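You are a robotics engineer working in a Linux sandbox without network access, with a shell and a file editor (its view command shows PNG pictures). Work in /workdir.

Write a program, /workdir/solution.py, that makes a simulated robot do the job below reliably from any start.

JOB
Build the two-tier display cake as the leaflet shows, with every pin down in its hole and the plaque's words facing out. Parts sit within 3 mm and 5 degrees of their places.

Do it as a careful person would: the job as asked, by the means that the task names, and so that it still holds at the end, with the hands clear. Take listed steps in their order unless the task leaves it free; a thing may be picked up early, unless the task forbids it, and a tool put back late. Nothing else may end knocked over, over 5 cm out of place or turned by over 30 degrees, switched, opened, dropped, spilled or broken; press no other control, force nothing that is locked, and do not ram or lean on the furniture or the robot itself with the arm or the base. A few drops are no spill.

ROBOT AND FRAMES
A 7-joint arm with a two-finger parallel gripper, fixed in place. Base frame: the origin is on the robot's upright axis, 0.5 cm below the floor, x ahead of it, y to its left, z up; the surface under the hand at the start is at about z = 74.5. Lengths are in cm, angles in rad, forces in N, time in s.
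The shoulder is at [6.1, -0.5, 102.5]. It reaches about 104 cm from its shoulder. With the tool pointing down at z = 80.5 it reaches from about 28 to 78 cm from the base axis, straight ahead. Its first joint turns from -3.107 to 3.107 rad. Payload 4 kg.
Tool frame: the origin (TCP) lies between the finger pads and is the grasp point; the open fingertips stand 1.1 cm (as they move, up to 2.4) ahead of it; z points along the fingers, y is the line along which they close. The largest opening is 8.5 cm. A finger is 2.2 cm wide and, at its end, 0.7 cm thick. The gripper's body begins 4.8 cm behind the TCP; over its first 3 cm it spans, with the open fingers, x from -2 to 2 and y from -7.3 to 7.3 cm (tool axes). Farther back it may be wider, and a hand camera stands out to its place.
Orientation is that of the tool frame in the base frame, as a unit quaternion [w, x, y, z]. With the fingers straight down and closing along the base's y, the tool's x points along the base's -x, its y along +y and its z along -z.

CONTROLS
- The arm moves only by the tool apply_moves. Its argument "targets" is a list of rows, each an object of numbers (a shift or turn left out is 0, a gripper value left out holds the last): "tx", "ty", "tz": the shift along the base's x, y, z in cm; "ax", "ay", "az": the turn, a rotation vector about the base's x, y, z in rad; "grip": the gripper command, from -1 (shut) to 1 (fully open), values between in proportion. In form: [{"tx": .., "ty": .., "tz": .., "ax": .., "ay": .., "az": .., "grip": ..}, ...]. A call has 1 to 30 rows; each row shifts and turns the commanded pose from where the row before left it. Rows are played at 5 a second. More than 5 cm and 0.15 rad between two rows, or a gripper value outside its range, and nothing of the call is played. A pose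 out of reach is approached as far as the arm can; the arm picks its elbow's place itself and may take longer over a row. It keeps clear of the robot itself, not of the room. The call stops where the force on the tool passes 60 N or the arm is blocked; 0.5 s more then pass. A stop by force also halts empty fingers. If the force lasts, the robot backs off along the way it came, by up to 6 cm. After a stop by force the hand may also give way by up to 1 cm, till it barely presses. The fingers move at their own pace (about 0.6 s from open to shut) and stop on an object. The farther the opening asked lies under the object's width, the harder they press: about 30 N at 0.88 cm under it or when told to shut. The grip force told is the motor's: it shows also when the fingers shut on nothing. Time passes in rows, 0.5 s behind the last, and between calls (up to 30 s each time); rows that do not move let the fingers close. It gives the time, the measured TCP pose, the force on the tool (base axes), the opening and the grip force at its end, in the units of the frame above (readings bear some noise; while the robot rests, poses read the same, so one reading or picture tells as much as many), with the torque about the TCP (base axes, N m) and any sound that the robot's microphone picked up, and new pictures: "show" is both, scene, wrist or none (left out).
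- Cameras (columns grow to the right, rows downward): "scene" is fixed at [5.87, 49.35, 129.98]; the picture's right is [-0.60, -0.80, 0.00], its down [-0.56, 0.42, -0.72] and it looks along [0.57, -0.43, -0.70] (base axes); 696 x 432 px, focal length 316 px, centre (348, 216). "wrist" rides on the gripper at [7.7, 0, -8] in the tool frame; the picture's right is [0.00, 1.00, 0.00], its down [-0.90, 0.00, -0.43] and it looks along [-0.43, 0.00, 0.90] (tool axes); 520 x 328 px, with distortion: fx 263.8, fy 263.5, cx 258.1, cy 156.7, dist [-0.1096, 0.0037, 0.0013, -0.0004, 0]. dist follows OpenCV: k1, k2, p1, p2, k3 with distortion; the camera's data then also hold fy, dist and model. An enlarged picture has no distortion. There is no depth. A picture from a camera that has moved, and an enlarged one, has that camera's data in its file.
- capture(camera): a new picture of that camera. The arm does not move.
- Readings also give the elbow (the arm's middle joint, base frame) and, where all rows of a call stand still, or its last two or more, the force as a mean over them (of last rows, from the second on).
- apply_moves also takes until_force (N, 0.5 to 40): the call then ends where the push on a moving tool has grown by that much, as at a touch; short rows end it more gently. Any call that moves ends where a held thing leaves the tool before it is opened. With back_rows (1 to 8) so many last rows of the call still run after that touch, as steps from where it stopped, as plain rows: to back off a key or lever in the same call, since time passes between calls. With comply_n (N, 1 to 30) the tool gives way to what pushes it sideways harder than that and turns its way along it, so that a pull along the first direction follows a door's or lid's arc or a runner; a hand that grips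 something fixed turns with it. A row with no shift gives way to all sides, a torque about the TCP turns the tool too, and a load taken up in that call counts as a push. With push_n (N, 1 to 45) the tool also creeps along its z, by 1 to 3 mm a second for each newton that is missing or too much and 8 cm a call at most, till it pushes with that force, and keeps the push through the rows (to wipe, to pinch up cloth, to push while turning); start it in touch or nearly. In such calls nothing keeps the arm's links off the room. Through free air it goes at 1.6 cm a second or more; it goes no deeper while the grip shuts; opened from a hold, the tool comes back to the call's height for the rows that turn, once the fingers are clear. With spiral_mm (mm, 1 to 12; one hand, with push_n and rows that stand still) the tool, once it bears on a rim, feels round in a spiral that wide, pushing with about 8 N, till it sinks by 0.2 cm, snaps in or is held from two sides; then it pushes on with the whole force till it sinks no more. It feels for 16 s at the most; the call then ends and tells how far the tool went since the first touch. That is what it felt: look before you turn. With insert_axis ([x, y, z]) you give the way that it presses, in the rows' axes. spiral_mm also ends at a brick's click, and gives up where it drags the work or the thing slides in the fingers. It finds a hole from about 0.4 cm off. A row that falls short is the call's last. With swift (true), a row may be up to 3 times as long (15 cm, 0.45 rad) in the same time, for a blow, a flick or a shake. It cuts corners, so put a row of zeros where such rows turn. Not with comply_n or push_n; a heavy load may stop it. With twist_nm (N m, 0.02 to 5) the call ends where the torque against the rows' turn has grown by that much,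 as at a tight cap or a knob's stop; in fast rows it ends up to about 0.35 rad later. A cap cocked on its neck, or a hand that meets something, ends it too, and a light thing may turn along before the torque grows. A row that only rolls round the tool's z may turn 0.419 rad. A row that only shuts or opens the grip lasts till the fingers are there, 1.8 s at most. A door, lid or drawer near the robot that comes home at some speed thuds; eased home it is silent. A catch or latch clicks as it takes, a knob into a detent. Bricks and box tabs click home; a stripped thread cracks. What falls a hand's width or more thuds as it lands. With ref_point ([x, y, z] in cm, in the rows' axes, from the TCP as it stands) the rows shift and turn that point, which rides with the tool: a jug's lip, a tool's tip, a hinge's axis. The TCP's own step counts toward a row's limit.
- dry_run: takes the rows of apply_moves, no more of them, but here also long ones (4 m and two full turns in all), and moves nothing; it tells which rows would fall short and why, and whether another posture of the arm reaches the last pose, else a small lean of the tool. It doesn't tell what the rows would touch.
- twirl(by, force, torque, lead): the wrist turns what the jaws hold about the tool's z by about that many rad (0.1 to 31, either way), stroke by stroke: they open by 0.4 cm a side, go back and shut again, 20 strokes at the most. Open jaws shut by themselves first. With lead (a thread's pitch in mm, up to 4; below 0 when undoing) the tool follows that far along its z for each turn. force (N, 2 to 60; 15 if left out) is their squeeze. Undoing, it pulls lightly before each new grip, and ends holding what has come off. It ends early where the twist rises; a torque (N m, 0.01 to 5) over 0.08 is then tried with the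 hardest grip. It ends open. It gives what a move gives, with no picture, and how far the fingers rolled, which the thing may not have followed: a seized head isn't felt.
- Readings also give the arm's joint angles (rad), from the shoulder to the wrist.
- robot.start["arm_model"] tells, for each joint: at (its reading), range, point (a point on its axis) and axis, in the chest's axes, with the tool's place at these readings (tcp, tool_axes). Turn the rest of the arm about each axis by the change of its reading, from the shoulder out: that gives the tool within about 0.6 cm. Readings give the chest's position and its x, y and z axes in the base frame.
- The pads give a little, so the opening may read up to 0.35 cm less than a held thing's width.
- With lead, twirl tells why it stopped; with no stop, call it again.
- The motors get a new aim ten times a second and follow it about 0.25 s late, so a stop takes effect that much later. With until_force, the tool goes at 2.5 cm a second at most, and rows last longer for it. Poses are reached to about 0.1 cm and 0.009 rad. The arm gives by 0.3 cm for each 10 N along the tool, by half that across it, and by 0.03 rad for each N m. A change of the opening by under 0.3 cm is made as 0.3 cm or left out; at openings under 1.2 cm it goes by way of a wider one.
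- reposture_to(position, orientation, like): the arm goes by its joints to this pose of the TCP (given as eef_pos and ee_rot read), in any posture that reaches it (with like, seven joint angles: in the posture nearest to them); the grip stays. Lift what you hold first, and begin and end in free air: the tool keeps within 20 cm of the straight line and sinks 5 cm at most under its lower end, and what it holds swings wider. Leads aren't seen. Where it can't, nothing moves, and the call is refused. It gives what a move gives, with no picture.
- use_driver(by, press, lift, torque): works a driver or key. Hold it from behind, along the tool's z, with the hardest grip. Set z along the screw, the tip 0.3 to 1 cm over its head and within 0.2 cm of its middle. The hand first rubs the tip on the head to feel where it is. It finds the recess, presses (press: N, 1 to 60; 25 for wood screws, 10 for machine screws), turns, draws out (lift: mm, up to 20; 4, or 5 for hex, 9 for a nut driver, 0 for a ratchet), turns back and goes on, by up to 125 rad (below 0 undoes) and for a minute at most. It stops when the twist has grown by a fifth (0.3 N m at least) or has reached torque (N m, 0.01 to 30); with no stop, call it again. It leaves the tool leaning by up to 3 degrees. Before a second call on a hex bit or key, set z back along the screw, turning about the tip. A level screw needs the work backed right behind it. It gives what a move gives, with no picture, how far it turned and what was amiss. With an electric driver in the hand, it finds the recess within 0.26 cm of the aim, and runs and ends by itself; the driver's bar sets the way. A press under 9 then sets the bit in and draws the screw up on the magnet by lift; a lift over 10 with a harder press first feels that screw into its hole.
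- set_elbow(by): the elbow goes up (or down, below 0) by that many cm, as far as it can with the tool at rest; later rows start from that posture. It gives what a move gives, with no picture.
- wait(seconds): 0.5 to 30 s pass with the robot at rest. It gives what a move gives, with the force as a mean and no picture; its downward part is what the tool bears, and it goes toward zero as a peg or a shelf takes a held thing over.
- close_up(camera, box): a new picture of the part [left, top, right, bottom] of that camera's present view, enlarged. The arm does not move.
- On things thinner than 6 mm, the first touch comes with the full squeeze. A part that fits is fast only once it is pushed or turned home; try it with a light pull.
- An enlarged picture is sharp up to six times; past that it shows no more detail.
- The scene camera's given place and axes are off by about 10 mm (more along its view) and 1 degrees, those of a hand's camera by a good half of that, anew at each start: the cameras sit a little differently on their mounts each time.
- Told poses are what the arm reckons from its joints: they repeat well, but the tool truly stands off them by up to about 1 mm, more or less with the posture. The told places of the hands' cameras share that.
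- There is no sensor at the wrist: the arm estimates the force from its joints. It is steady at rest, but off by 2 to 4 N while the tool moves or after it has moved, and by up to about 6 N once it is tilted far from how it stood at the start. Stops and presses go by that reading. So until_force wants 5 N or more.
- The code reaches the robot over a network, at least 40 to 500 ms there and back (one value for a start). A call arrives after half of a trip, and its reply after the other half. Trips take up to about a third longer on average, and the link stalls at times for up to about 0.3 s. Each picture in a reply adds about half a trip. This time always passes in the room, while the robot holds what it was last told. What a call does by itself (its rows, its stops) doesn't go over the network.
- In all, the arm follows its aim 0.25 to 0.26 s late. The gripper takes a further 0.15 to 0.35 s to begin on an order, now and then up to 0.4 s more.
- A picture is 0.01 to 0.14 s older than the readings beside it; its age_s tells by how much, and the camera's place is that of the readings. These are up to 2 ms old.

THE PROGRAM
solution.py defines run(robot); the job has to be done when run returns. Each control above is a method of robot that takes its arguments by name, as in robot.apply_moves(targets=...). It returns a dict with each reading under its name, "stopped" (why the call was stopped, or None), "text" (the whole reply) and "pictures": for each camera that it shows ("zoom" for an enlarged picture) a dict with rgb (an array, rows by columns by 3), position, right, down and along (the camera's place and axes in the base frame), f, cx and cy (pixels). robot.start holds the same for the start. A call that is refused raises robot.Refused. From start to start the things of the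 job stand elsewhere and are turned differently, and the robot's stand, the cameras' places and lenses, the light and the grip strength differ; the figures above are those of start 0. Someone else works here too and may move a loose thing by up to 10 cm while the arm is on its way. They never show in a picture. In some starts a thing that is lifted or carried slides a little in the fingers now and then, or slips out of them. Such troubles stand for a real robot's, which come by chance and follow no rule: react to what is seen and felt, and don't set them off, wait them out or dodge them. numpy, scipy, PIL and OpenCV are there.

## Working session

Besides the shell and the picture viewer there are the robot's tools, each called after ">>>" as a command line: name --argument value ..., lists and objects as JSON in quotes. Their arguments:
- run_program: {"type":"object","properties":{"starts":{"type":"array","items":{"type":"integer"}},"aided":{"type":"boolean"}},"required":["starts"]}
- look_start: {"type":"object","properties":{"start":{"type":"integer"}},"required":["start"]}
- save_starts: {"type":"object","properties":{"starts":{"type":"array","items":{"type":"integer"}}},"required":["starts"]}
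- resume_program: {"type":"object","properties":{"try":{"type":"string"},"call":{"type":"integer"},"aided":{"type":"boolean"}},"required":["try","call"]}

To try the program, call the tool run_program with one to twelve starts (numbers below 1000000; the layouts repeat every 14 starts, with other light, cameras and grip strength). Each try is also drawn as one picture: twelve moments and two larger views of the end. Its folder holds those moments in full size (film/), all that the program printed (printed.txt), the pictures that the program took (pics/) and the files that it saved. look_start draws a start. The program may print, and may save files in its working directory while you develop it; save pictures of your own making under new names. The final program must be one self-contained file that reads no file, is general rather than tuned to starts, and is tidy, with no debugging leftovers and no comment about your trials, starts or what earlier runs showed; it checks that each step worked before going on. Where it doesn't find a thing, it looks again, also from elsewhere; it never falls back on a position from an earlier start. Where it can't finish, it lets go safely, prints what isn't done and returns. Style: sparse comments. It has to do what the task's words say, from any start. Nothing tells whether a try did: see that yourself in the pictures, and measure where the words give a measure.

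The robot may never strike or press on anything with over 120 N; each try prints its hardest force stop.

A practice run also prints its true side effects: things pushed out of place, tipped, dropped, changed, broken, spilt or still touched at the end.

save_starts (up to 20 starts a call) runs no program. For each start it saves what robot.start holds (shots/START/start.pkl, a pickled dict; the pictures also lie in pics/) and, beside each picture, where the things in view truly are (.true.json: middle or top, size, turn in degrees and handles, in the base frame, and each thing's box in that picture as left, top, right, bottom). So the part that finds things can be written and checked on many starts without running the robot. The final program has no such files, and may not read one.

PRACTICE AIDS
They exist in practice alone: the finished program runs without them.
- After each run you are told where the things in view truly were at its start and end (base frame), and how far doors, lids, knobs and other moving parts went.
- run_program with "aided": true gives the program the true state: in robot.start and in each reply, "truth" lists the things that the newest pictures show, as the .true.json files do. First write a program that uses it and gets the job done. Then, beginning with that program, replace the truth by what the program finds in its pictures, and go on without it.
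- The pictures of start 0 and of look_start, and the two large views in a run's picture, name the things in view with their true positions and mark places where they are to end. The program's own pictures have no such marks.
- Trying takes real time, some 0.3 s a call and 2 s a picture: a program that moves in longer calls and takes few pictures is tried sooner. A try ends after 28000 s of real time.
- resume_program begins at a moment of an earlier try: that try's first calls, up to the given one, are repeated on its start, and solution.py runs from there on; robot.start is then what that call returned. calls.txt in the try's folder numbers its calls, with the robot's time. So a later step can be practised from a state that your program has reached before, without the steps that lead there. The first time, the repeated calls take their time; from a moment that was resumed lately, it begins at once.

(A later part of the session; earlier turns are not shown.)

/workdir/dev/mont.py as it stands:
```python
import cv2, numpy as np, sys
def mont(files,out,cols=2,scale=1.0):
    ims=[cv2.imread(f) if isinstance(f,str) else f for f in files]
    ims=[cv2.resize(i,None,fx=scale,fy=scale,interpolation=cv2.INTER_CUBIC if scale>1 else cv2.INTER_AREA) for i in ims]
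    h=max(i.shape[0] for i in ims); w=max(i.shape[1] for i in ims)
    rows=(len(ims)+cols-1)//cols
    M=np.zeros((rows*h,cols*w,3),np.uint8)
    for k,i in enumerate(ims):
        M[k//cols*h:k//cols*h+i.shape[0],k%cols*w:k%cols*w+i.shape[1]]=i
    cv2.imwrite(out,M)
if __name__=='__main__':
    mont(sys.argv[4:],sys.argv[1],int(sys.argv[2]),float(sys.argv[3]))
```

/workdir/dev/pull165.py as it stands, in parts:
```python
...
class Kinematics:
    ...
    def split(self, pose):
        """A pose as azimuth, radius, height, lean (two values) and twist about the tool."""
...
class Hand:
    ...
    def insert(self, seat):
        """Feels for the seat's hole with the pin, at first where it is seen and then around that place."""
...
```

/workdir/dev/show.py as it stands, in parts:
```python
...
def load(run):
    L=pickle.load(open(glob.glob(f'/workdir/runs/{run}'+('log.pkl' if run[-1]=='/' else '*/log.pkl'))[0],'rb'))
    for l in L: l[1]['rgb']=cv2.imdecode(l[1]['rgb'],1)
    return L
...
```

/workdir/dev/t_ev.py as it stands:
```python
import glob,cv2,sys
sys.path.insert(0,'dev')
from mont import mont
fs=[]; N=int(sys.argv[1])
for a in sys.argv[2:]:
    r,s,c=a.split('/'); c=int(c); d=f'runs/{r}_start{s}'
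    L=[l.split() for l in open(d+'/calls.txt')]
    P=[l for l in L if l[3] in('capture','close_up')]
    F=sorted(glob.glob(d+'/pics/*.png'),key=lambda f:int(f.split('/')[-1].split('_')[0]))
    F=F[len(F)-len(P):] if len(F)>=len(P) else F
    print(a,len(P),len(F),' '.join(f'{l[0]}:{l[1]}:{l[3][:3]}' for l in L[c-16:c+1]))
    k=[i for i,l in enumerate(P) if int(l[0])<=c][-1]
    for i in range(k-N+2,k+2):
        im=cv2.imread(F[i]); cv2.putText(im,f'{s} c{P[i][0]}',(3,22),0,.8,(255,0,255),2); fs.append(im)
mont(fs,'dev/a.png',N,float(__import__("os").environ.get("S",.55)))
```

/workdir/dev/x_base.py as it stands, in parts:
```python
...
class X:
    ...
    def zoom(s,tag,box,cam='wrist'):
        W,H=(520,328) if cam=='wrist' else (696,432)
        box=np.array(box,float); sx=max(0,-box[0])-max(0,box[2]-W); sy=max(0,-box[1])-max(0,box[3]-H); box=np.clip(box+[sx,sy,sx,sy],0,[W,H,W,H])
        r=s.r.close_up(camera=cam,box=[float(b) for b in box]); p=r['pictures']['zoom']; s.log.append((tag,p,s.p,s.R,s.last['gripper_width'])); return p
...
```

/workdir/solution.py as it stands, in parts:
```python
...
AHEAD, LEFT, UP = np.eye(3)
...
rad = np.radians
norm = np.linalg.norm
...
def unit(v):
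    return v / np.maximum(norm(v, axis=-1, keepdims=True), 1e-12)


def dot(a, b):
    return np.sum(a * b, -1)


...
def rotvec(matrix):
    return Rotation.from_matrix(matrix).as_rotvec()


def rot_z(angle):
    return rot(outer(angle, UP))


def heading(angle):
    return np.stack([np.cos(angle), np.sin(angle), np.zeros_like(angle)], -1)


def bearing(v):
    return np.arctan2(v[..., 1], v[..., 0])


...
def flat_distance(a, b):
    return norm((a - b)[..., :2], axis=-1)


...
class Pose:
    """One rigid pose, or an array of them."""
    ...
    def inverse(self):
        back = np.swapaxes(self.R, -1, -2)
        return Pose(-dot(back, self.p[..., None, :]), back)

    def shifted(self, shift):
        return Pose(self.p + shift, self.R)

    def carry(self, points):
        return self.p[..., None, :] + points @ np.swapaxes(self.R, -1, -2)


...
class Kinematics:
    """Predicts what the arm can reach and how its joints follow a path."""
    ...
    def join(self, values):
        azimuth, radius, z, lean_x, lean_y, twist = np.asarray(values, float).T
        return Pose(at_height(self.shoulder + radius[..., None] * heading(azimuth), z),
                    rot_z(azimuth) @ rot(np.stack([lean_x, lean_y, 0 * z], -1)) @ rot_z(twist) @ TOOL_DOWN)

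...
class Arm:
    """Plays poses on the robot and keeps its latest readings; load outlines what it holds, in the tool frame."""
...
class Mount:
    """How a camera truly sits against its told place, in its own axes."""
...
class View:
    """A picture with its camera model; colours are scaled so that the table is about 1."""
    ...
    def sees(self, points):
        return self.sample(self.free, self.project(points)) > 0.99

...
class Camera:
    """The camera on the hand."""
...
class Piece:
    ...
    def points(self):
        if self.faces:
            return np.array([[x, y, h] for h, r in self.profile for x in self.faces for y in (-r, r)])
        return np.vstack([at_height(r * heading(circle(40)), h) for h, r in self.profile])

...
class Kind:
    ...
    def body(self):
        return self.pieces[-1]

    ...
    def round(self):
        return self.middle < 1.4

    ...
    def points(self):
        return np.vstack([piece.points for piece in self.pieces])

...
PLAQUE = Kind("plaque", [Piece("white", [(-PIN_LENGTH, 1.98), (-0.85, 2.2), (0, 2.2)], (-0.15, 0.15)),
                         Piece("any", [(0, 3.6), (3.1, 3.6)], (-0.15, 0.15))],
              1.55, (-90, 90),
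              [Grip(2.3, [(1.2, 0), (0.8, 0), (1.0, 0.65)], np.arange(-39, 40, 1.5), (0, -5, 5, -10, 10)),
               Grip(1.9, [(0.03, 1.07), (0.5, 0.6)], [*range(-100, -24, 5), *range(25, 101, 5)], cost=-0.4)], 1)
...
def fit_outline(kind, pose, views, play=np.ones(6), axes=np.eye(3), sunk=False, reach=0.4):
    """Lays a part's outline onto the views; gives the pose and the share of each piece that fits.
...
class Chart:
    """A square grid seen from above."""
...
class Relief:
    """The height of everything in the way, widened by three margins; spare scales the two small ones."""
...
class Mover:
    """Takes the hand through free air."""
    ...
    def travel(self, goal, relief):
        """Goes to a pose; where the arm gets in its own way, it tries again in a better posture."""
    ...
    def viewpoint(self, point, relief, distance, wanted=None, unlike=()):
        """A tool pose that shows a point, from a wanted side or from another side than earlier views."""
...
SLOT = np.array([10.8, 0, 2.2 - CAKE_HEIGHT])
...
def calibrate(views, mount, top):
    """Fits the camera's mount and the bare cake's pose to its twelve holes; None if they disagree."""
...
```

View /workdir/dev/b.png

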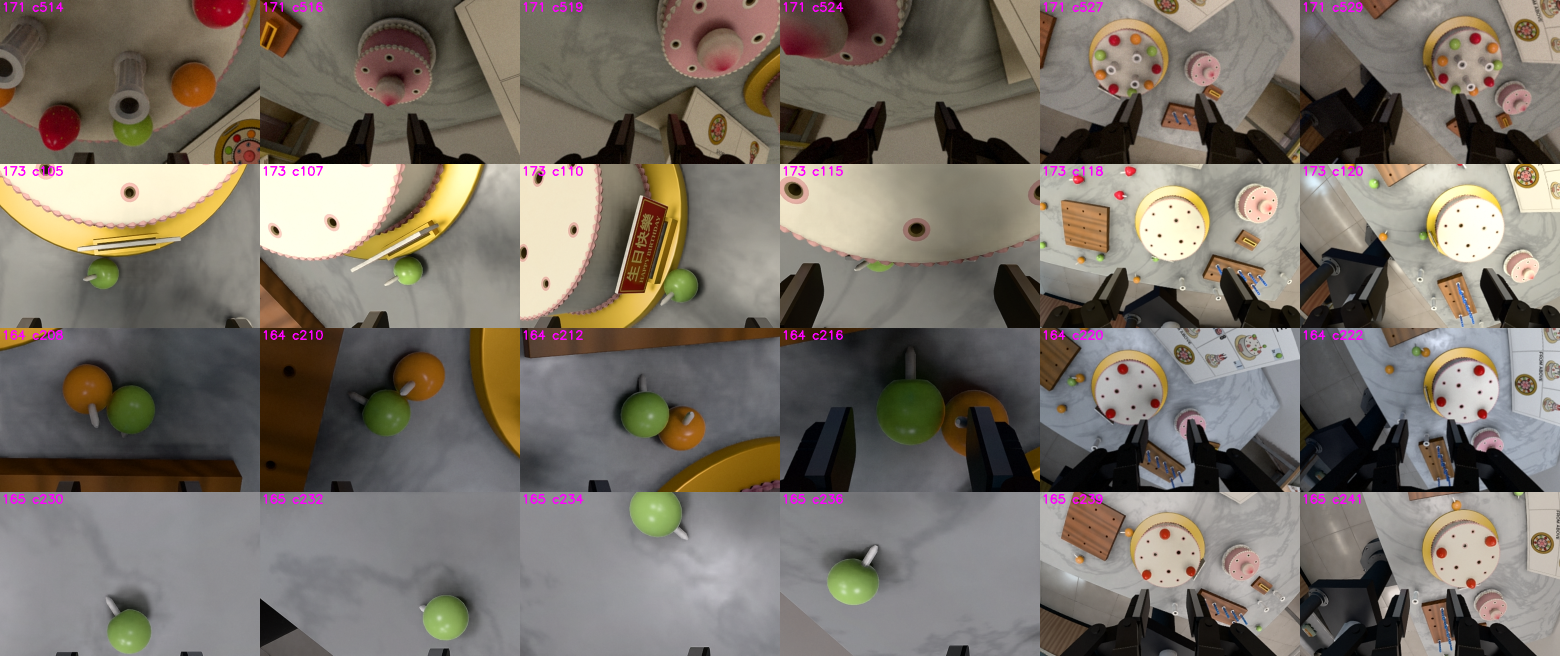

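View /workdir/dev/a.png

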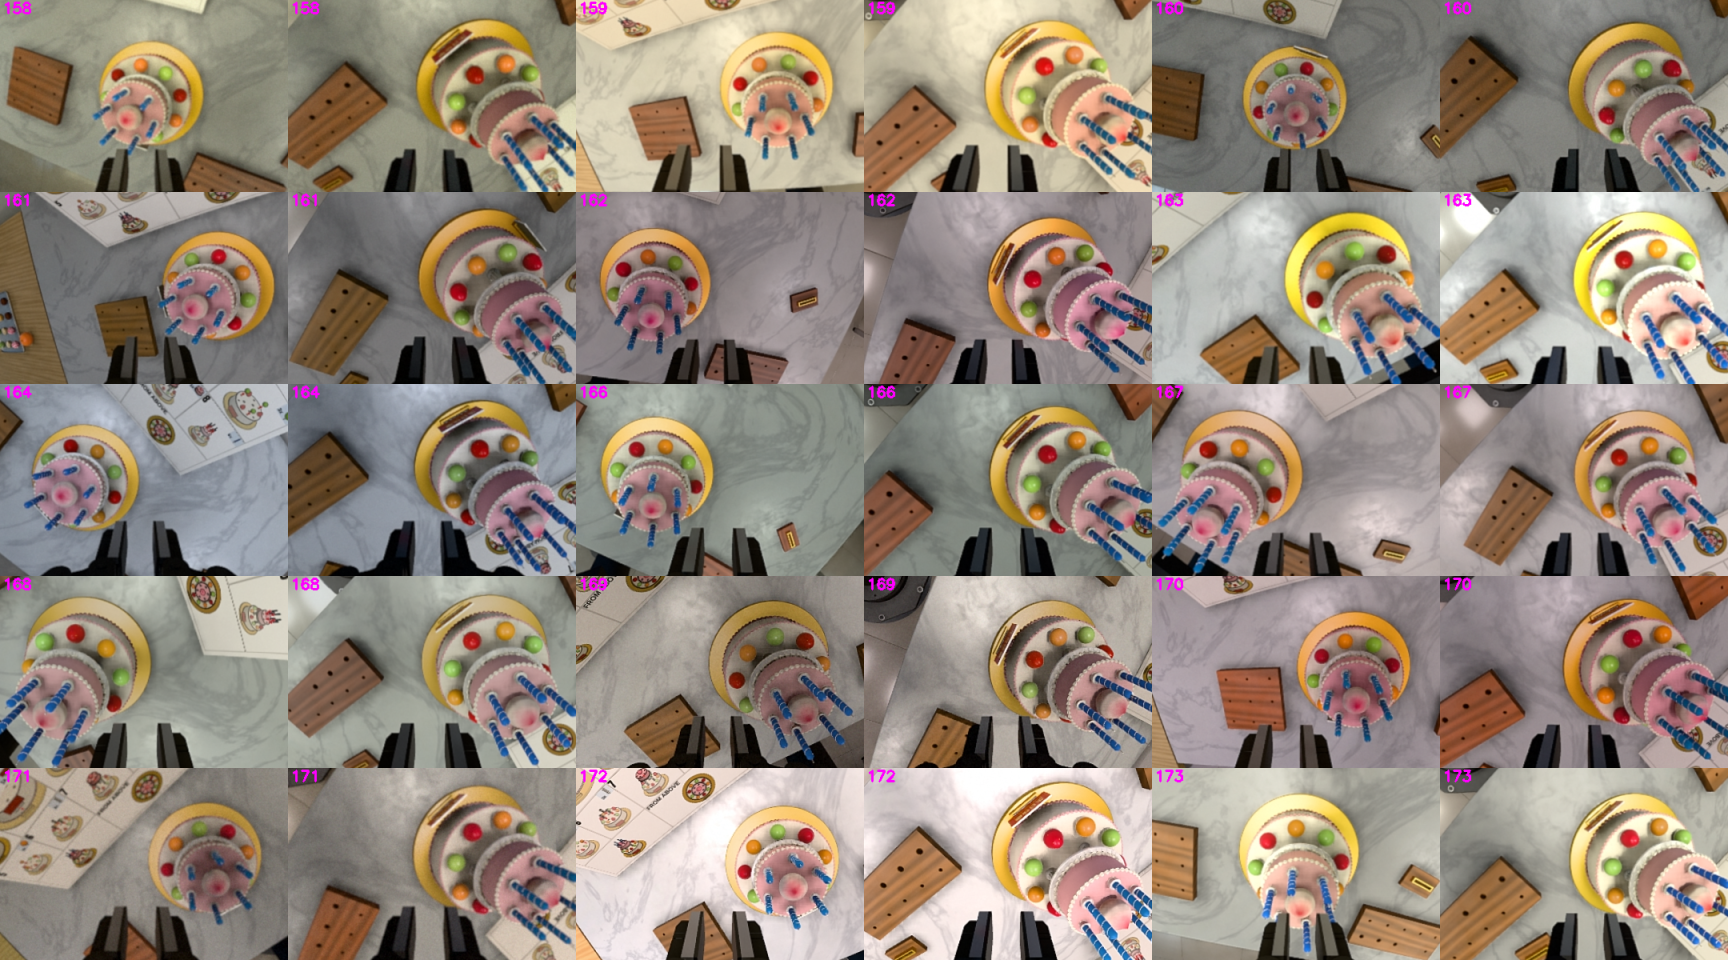

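```bash
cd /workdir; sed -n 66,118p runs/057_start173/calls.txt | awk '{printf "%s:%s ", $1,substr($4,1,2)}'; echo; sed -n 160,190p runs/057_start173/calls.txt | awk '{printf "%s:%s ", $1,substr($4,1,2)}';  S=0.5 python3 dev/t_ev.py 6 057/173/102 057/173/178 | cut -c1-20; cat >> solution.py <<'E'

def run(robot):
    arm = Arm(robot); kin = Kinematics(robot.start)
    mover = Mover(arm, None, kin)
    chart = Chart(30 * AHEAD, 90, 0.5)
    relief = Relief(chart, np.full(chart.points.shape[:2], 99.0))
    mover.travel(kin.join([bearing(np.array([32, 37.3, 0]) - kin.shoulder), 46, 106, 0, 0, 0]), relief)
    p = robot.capture(camera="wrist")["pictures"]["wrist"]
    d = np.array([32.1, 37.3, 78]) - p["position"]
    u, v = p["cx"] + p["f"] * (d @ p["right"]) / (d @ p["along"]), p["cy"] + p["f"] * (d @ p["down"]) / (d @ p["along"])
    r = robot.close_up(camera="wrist", box=[int(u - 40), int(v - 25), int(u + 40), int(v + 25)])
    print([{k: t[k] for k in t if k not in ("box", "size")} for t in r["truth"] if "plaque" in t["name"] or "large" in t["name"]])
E
```

```text
66:cl 67:ap 68:ap 69:ap 70:cl 71:ap 72:ap 73:ap 74:cl 75:ap 76:ca 77:cl 78:ap 79:ap 80:ap 81:ap 82:ap 83:ap 84:ap 85:cl 86:ap 87:cl 88:ap 89:cl 90:ap 91:ap 92:cl 93:ap 94:ap 95:ap 96:ap 97:cl 98:ap 99:ap 100:ap 101:ap 102:ap 103:cl 104:ap 105:cl 106:ap 107:cl 108:ap 109:ap 110:cl 111:ap 112:ap 113:ap 114:ap 115:cl 116:ap 117:ap 118:ca 
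160:ca 161:ap 162:ca 163:ap 164:ca 165:se 166:ap 167:cl 168:se 169:ap 170:cl 171:ap 172:cl 173:ap 174:ap 175:ap 176:cl 177:ap 178:ap 179:ap 180:cl 181:ap 182:ca 183:cl 184:ap 185:ap 186:ap 187:ap 188:ap 189:ap 190:ap 057/173/102 260 260 
057/173/178 260 260 
```

>>> resume_program --try "057_start173" --call 786 --aided true

```text
start 173: the program ran to its end; ended at 1574 s after 3 calls; force stops 0; side effects: none; picture: runs/058_start173/film.png
truly, at the start (base frame, cm): large display cake middle [40.8, 43.6, 78.2], turned -55.0 degrees; wax strawberry middle [34.7, 60.7, 75.7], turned -145.0 degrees; green melon ball middle [12.6, 50.8, 76.1], turned -95.0 degrees; orange melon ball middle [4.5, 54.9, 76.1], turned -138.0 degrees; wax strawberry middle [27.6, 73.4, 75.6], turned -150.0 degrees; green melon ball middle [-4.5, 70.1, 75.4], turned 142.0 degrees; orange melon ball middle [10.4, 78.3, 75.4], turned 66.0 degrees; wax strawberry middle [41.2, 63.9, 75.7], turned -176.0 degrees; green melon ball middle [28.6, 38.1, 76.1], turned -10.0 degrees; orange melon ball middle [16.3, 35.4, 75.4], turned 158.0 degrees; cake pillar middle [37.9, 11.2, 77.5], turned 27.0 degrees; cake pillar middle [64.4, -1.3, 77.5], turned -16.0 degrees; cake pillar middle [30.4, 24.2, 77.5], turned -16.0 degrees; small display cake middle [65.1, 34.1, 79.3], turned 49.0 degrees; birthday candle middle [51.5, 4.5, 78.8], turned 125.0 degrees; birthday candle middle [44.7, 22.2, 78.8], turned 125.0 degrees
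truly, at the end (base frame, cm): large display cake middle [40.9, 43.5, 78.2], turned -54.0 degrees; wax strawberry middle [47.3, 40.6, 83.0], turned -116.0 degrees; green melon ball middle [39.1, 36.7, 82.7], turned -145.0 degrees; orange melon ball middle [43.9, 37.1, 82.7], turned 79.0 degrees; wax strawberry middle [40.2, 50.6, 83.0], turned -35.0 degrees; green melon ball middle [47.7, 45.4, 82.7], turned 118.0 degrees; orange melon ball middle [44.9, 49.4, 82.7], turned -67.0 degrees; wax strawberry middle [35.1, 39.4, 83.0], turned 2.0 degrees; green melon ball middle [35.8, 48.5, 82.7], turned 55.0 degrees; orange melon ball middle [33.8, 44.1, 82.7], turned -88.0 degrees; small display cake middle [40.9, 43.4, 90.9], turned 65.0 degrees; birthday candle middle [39.3, 40.1, 94.3], turned -64.0 degrees; birthday candle middle [38.7, 46.4, 94.3], turned -169.0 degrees; birthday candle middle [44.6, 43.7, 94.3], turned -125.0 degrees; birthday candle middle [43.1, 40.4, 94.3], turned -79.0 degrees; birthday candle middle [37.2, 43.0, 94.3], turned -155.0 degrees
[{'name': 'large display cake', 'centre': [40.9, 43.5, 78.2], 'yaw': -54.0, 'tilt': 0, 'foot_top_z': [74.3, 82.1]}]
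```

```bash
cd /workdir && cp dev/final_050.py solution.py && python3 -m py_compile solution.py && tail -18 solution.py
```

```text
def run(robot):
    arm = Arm(robot)
    surveyor = Surveyor(Mover(arm, Camera(robot, arm), Kinematics(robot.start)))
    try:
        surveyor.set_up(View(robot.start["pictures"]["scene"], Mount()))
    except TROUBLE as error:
        return print(f"Nothing is done: {error}.")
    builder = Builder(surveyor)
    try:
        builder.build()
    except TROUBLE as error:
        print(f"Stopped: {error}.")
    finally:
        builder.withdraw()
    missing = ", ".join(seat.kind.name for seat in builder.undone())
    print(f"Not in place: {missing}." if missing else "The cake is built.")
```

View /workdir/dev/a.png

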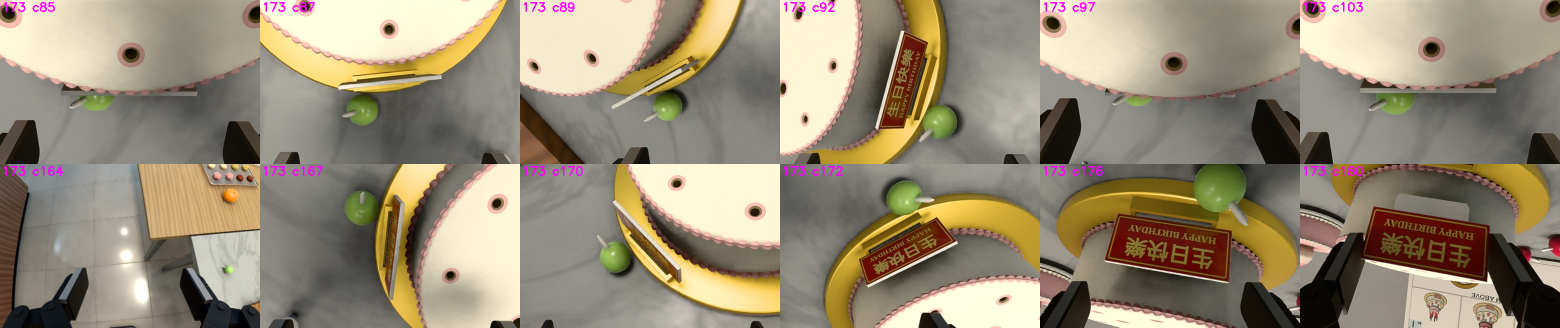

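```bash
cd /workdir && cat >> solution.py <<'E'

def run(robot):
    arm = Arm(robot); kin = Kinematics(robot.start)
    robot.start.setdefault("pictures", {}).update(robot.capture(camera="wrist")["pictures"])
    mover = Mover(arm, Camera(robot, arm), kin)
    chart = Chart(30 * AHEAD, 90, 0.5)
    relief = Relief(chart, np.where(flat_distance(chart.points, np.array([40.9, 43.5, 0])) < 11, 99.0, 80.0))
    point = np.array([32.1, 37.2, 77.7])
    mover.travel(mover.viewpoint(point, relief, 20, wanted=0.7 * UP + heading(rad(-144))), relief)
    p = robot.capture(camera="wrist")["pictures"]["wrist"]
    d = point - p["position"]
    u, v = p["cx"] + p["f"] * (d @ p["right"]) / (d @ p["along"]), p["cy"] + p["f"] * (d @ p["down"]) / (d @ p["along"])
    r = robot.close_up(camera="wrist", box=[int(u - 72), int(v - 45), int(u + 72), int(v + 45)])
    print([{k: t[k] for k in t if k not in ("box", "size")} for t in r["truth"] if "plaque" in t["name"] or "large" in t["name"]])
E
```

```text
(no output)
```

>>> resume_program --try "057_start173" --call 786 --aided true

```text
start 173: the program ran to its end; ended at 1583 s after 5 calls; force stops 0; side effects: none; picture: runs/059_start173/film.png
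truly, at the start (base frame, cm): large display cake middle [40.8, 43.6, 78.2], turned -55.0 degrees; wax strawberry middle [34.7, 60.7, 75.7], turned -145.0 degrees; green melon ball middle [12.6, 50.8, 76.1], turned -95.0 degrees; orange melon ball middle [4.5, 54.9, 76.1], turned -138.0 degrees; wax strawberry middle [27.6, 73.4, 75.6], turned -150.0 degrees; green melon ball middle [-4.5, 70.1, 75.4], turned 142.0 degrees; orange melon ball middle [10.4, 78.3, 75.4], turned 66.0 degrees; wax strawberry middle [41.2, 63.9, 75.7], turned -176.0 degrees; green melon ball middle [28.6, 38.1, 76.1], turned -10.0 degrees; orange melon ball middle [16.3, 35.4, 75.4], turned 158.0 degrees; cake pillar middle [37.9, 11.2, 77.5], turned 27.0 degrees; cake pillar middle [64.4, -1.3, 77.5], turned -16.0 degrees; cake pillar middle [30.4, 24.2, 77.5], turned -16.0 degrees; small display cake middle [65.1, 34.1, 79.3], turned 49.0 degrees; birthday candle middle [51.5, 4.5, 78.8], turned 125.0 degrees; birthday candle middle [44.7, 22.2, 78.8], turned 125.0 degrees
truly, at the end (base frame, cm): large display cake middle [40.9, 43.5, 78.2], turned -54.0 degrees; wax strawberry middle [47.3, 40.6, 83.0], turned -116.0 degrees; green melon ball middle [39.1, 36.7, 82.7], turned -145.0 degrees; orange melon ball middle [43.9, 37.1, 82.7], turned 79.0 degrees; wax strawberry middle [40.2, 50.6, 83.0], turned -35.0 degrees; green melon ball middle [47.7, 45.4, 82.7], turned 118.0 degrees; orange melon ball middle [44.9, 49.4, 82.7], turned -67.0 degrees; wax strawberry middle [35.1, 39.4, 83.0], turned 2.0 degrees; green melon ball middle [35.8, 48.5, 82.7], turned 55.0 degrees; orange melon ball middle [33.8, 44.1, 82.7], turned -88.0 degrees; cake pillar middle [43.8, 45.6,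 83.8], turned 92.0 degrees; cake pillar middle [37.6, 45.0, 83.8], turned -10.0 degrees; cake pillar middle [41.2, 39.9, 83.8], turned 78.0 degrees; small display cake middle [40.9, 43.4, 90.9], turned 65.0 degrees; birthday candle middle [39.3, 40.1, 94.3], turned -64.0 degrees; birthday candle middle [38.7, 46.4, 94.3], turned -169.0 degrees
[{'name': 'large display cake', 'centre': [40.9, 43.5, 78.2], 'yaw': -54.0, 'tilt': 0, 'foot_top_z': [74.3, 82.1]}]
```

```bash
cd /workdir && cp dev/final_050.py solution.py && python3 -m py_compile solution.py && cmp solution.py runs/057_start173/solution.py && echo "identical to the tried file"; python3 dev/lint.py
```

```text
identical to the tried file
unused def run
unused def __matmul__
```

```bash
cd /workdir && ls runs/059_start173/pics; python3 - <<'E'
import glob,cv2,sys
sys.path.insert(0,'dev')
from mont import mont
d='runs/057_start173'
L=[l.split() for l in open(d+'/calls.txt')]; P=[int(l[0]) for l in L if l[3] in('capture','close_up')]
F=sorted(glob.glob(d+'/pics/*.png'),key=lambda f:int(f.split('/')[-1].split('_')[0]))
mont([cv2.imread(F[P.index(176)])[::-1,::-1].copy(),sorted(glob.glob('runs/059_start173/pics/*zoom.png'))[-1]],'dev/a.png',2,1.3)
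E
```

```text
847_wrist.json
847_wrist.png
850_wrist.json
850_wrist.png
851_zoom.json
851_zoom.png
```

View /workdir/dev/a.png

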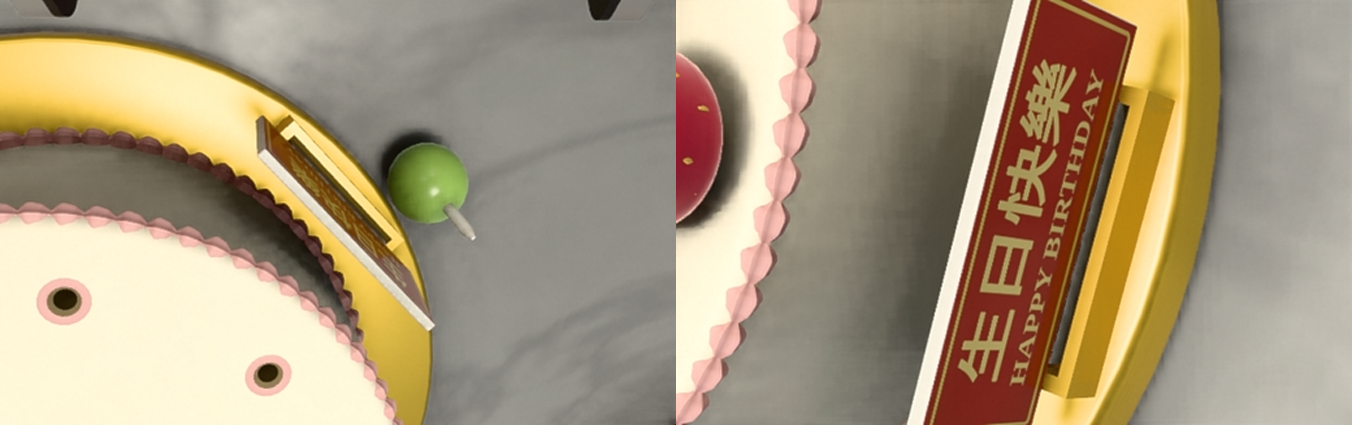

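```bash
cd /workdir && grep -n "^class View" -A22 solution.py; grep -n "^class Camera" -A36 solution.py; cat runs/059_start173/pics/851_zoom.json | tr -d ' \n' | cut -c1-400
```

```text
359:class View:
360-    """A picture with its camera model; colours are scaled so that the table is about 1."""
361-
362-    def __init__(self, picture, mount, cast=None, opening=FULL_OPENING, load=NOTHING):
363-        self.picture, self.mount, self.tool, self.opening, self.load = picture, mount, None, opening, load
364-        self.told = Pose(picture["position"], np.array([picture["right"], picture["down"], picture["along"]]).T)
365-        self.focal = np.array([picture["f"], picture.get("fy") or picture["f"]])
366-        self.middle = np.array([picture["cx"], picture["cy"]]) - 0.5
367-        self.dist = np.array(picture["dist"], float) if "dist" in picture else np.zeros(5)
368-        self.size = np.array(picture["rgb"].shape[1::-1])
369-        grey = grey_of(picture)
370-        grey = grey if cast is None else cast * grey.mean() / cast.mean()
371-        self.rgb = cv2.GaussianBlur((picture["rgb"] / grey).astype(np.float32), (0, 0), 0.7)
372-        self.layers = {}
373-
374-    @property
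375-    def origin(self):
376-        return self.told.p + self.told.R @ self.mount.shift
377-
378-    @property
379-    def axes(self):
380-        return self.told.R @ self.mount.turn
381-
480:class Camera:
481-    """The camera on the hand."""
482-
483-    def __init__(self, robot, arm):
484-        self.robot, self.arm, self.mount, self.casts = robot, arm, Mount(), {}
485-        self.first = View(robot.start["pictures"]["wrist"], self.mount)
486-        self.on_tool = arm.pose.inverse() @ self.first.told
487-
488-    def view(self, reply, name, load=NOTHING):
489-        view = View(reply["pictures"][name], self.mount, self.casts.get(name), self.arm.opening, load)
490-        tool = view.told @ self.on_tool.inverse()
491-        view.tool = self.arm.pose = Pose(tool.p, rot(rotvec(tool.R)))
492-        return view
493-
494-    def wide(self):
495-        return self.view(self.robot.capture(camera="wrist"), "wrist", self.arm.load)
496-
497-    def close(self, point, radius):
498-        """An enlarged picture of what lies within a radius of a point."""
499-        like = self.first
500-        point = (like.told @ (self.arm.pose @ self.on_tool).inverse() @ Pose(point)).p
501-        half = like.size * np.clip(radius * like.scale(point) / like.size[1], 0.08, 0.45)
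502-        middle = np.clip(like.project(point), half + 1, like.size - half - 1)
503-        return self.view(self.robot.close_up(camera="wrist", box=np.r_[middle - half, middle + half].tolist()), "zoom")
504-
505-    def learn_colours(self, views, point):
506-        self.casts = {"wrist": np.median([grey_of(view.picture) for view in views], 0),
507-                      "zoom": grey_of(self.close(point, 99).picture)}
508-
509-
510-# ---------------------------------------------------------------- the parts
511-# A part's frame lies where its pin meets its body, with z up; the plaque's words face along x.
512-
513-PIN_LENGTH = 1.2
514-
515-
516-@dataclass(eq=False)
{"position":[23.91,29.79,94.32],"right":[-0.5012,-0.6671,-0.5513],"down":[-0.7893,0.6135,-0.0248],"along":[0.3547,0.4227,-0.834],"f":936.9,"cx":256.5,"cy":238.9,"age_s":0.035}
```

```bash
cd /workdir && cat > dev/t_plq.py <<'E'
import sys,glob,json
sys.dont_write_bytecode=True
sys.path.insert(0,'.')
from solution import *
def pic(f):
    p=json.load(open(f[:-3]+'json')); p['rgb']=cv2.imread(f)[:,:,::-1].copy(); return p
key=lambda f:int(f.split('/')[-1].split('_')[0])
W=sorted(glob.glob('runs/057_start173/pics/*_wrist.png'),key=key)
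m=Mount(); V=[View(pic(f),m) for f in W[:23]]
cake=calibrate(V,m,np.array([40.8,43.6,82.1])); print('calibrated cake',cake.p.round(2))
slot=Pose(cake.p+[0.1,-0.1,0],rot_z(rad(-144.3)))@Pose(SLOT)
Z=[View(pic(f),m) for f in sorted(glob.glob('runs/057_start173/pics/*_zoom.png'),key=key) if key(f)>230]
Z=[v for v in Z if v.sees(slot.carry(PLAQUE.body.points)).all() and dot(unit(v.origin-slot.p),slot.x)>0 and norm(v.origin-slot.p)<26]
Z=Z[:4]+[View(pic('runs/059_start173/pics/851_zoom.png'),m),View(pic(glob.glob('runs/058_start173/pics/*zoom.png')[0]),m)]
for dz in (0,0.3):
    pose,sh=fit_outline(PLAQUE,slot.shifted(dz*UP),Z,[.3,.3,.5,.05,.05,.05],sunk=True)
    off=slot.inverse()@pose
    print(len(Z),'offset',off.p.round(2),'turn',np.degrees(rotvec(off.R)).round(1),sh.round(2))
E
python3 dev/t_plq.py; cmp solution.py runs/057_start173/solution.py && echo final-in-place
```

```text
calibrated cake [40.69 43.56 82.17]
2 offset [-0.    0.14  0.03] turn [ 0.3  0.  -0.2] [0.01 0.88]
2 offset [-0.07  0.09  0.34] turn [ 0.3 -0.1 -0.2] [0.01 0.91]
final-in-place
```

```bash
cd /workdir && cmp solution.py dev/final_050.py && echo same && wc -l solution.py && ls runs | tail -15
```

```text
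same
2347 solution.py
055_start162
055_start163
055_start164
055_start165
056_start165
057_start166
057_start167
057_start168
057_start169
057_start170
057_start171
057_start172
057_start173
058_start173
059_start173
```

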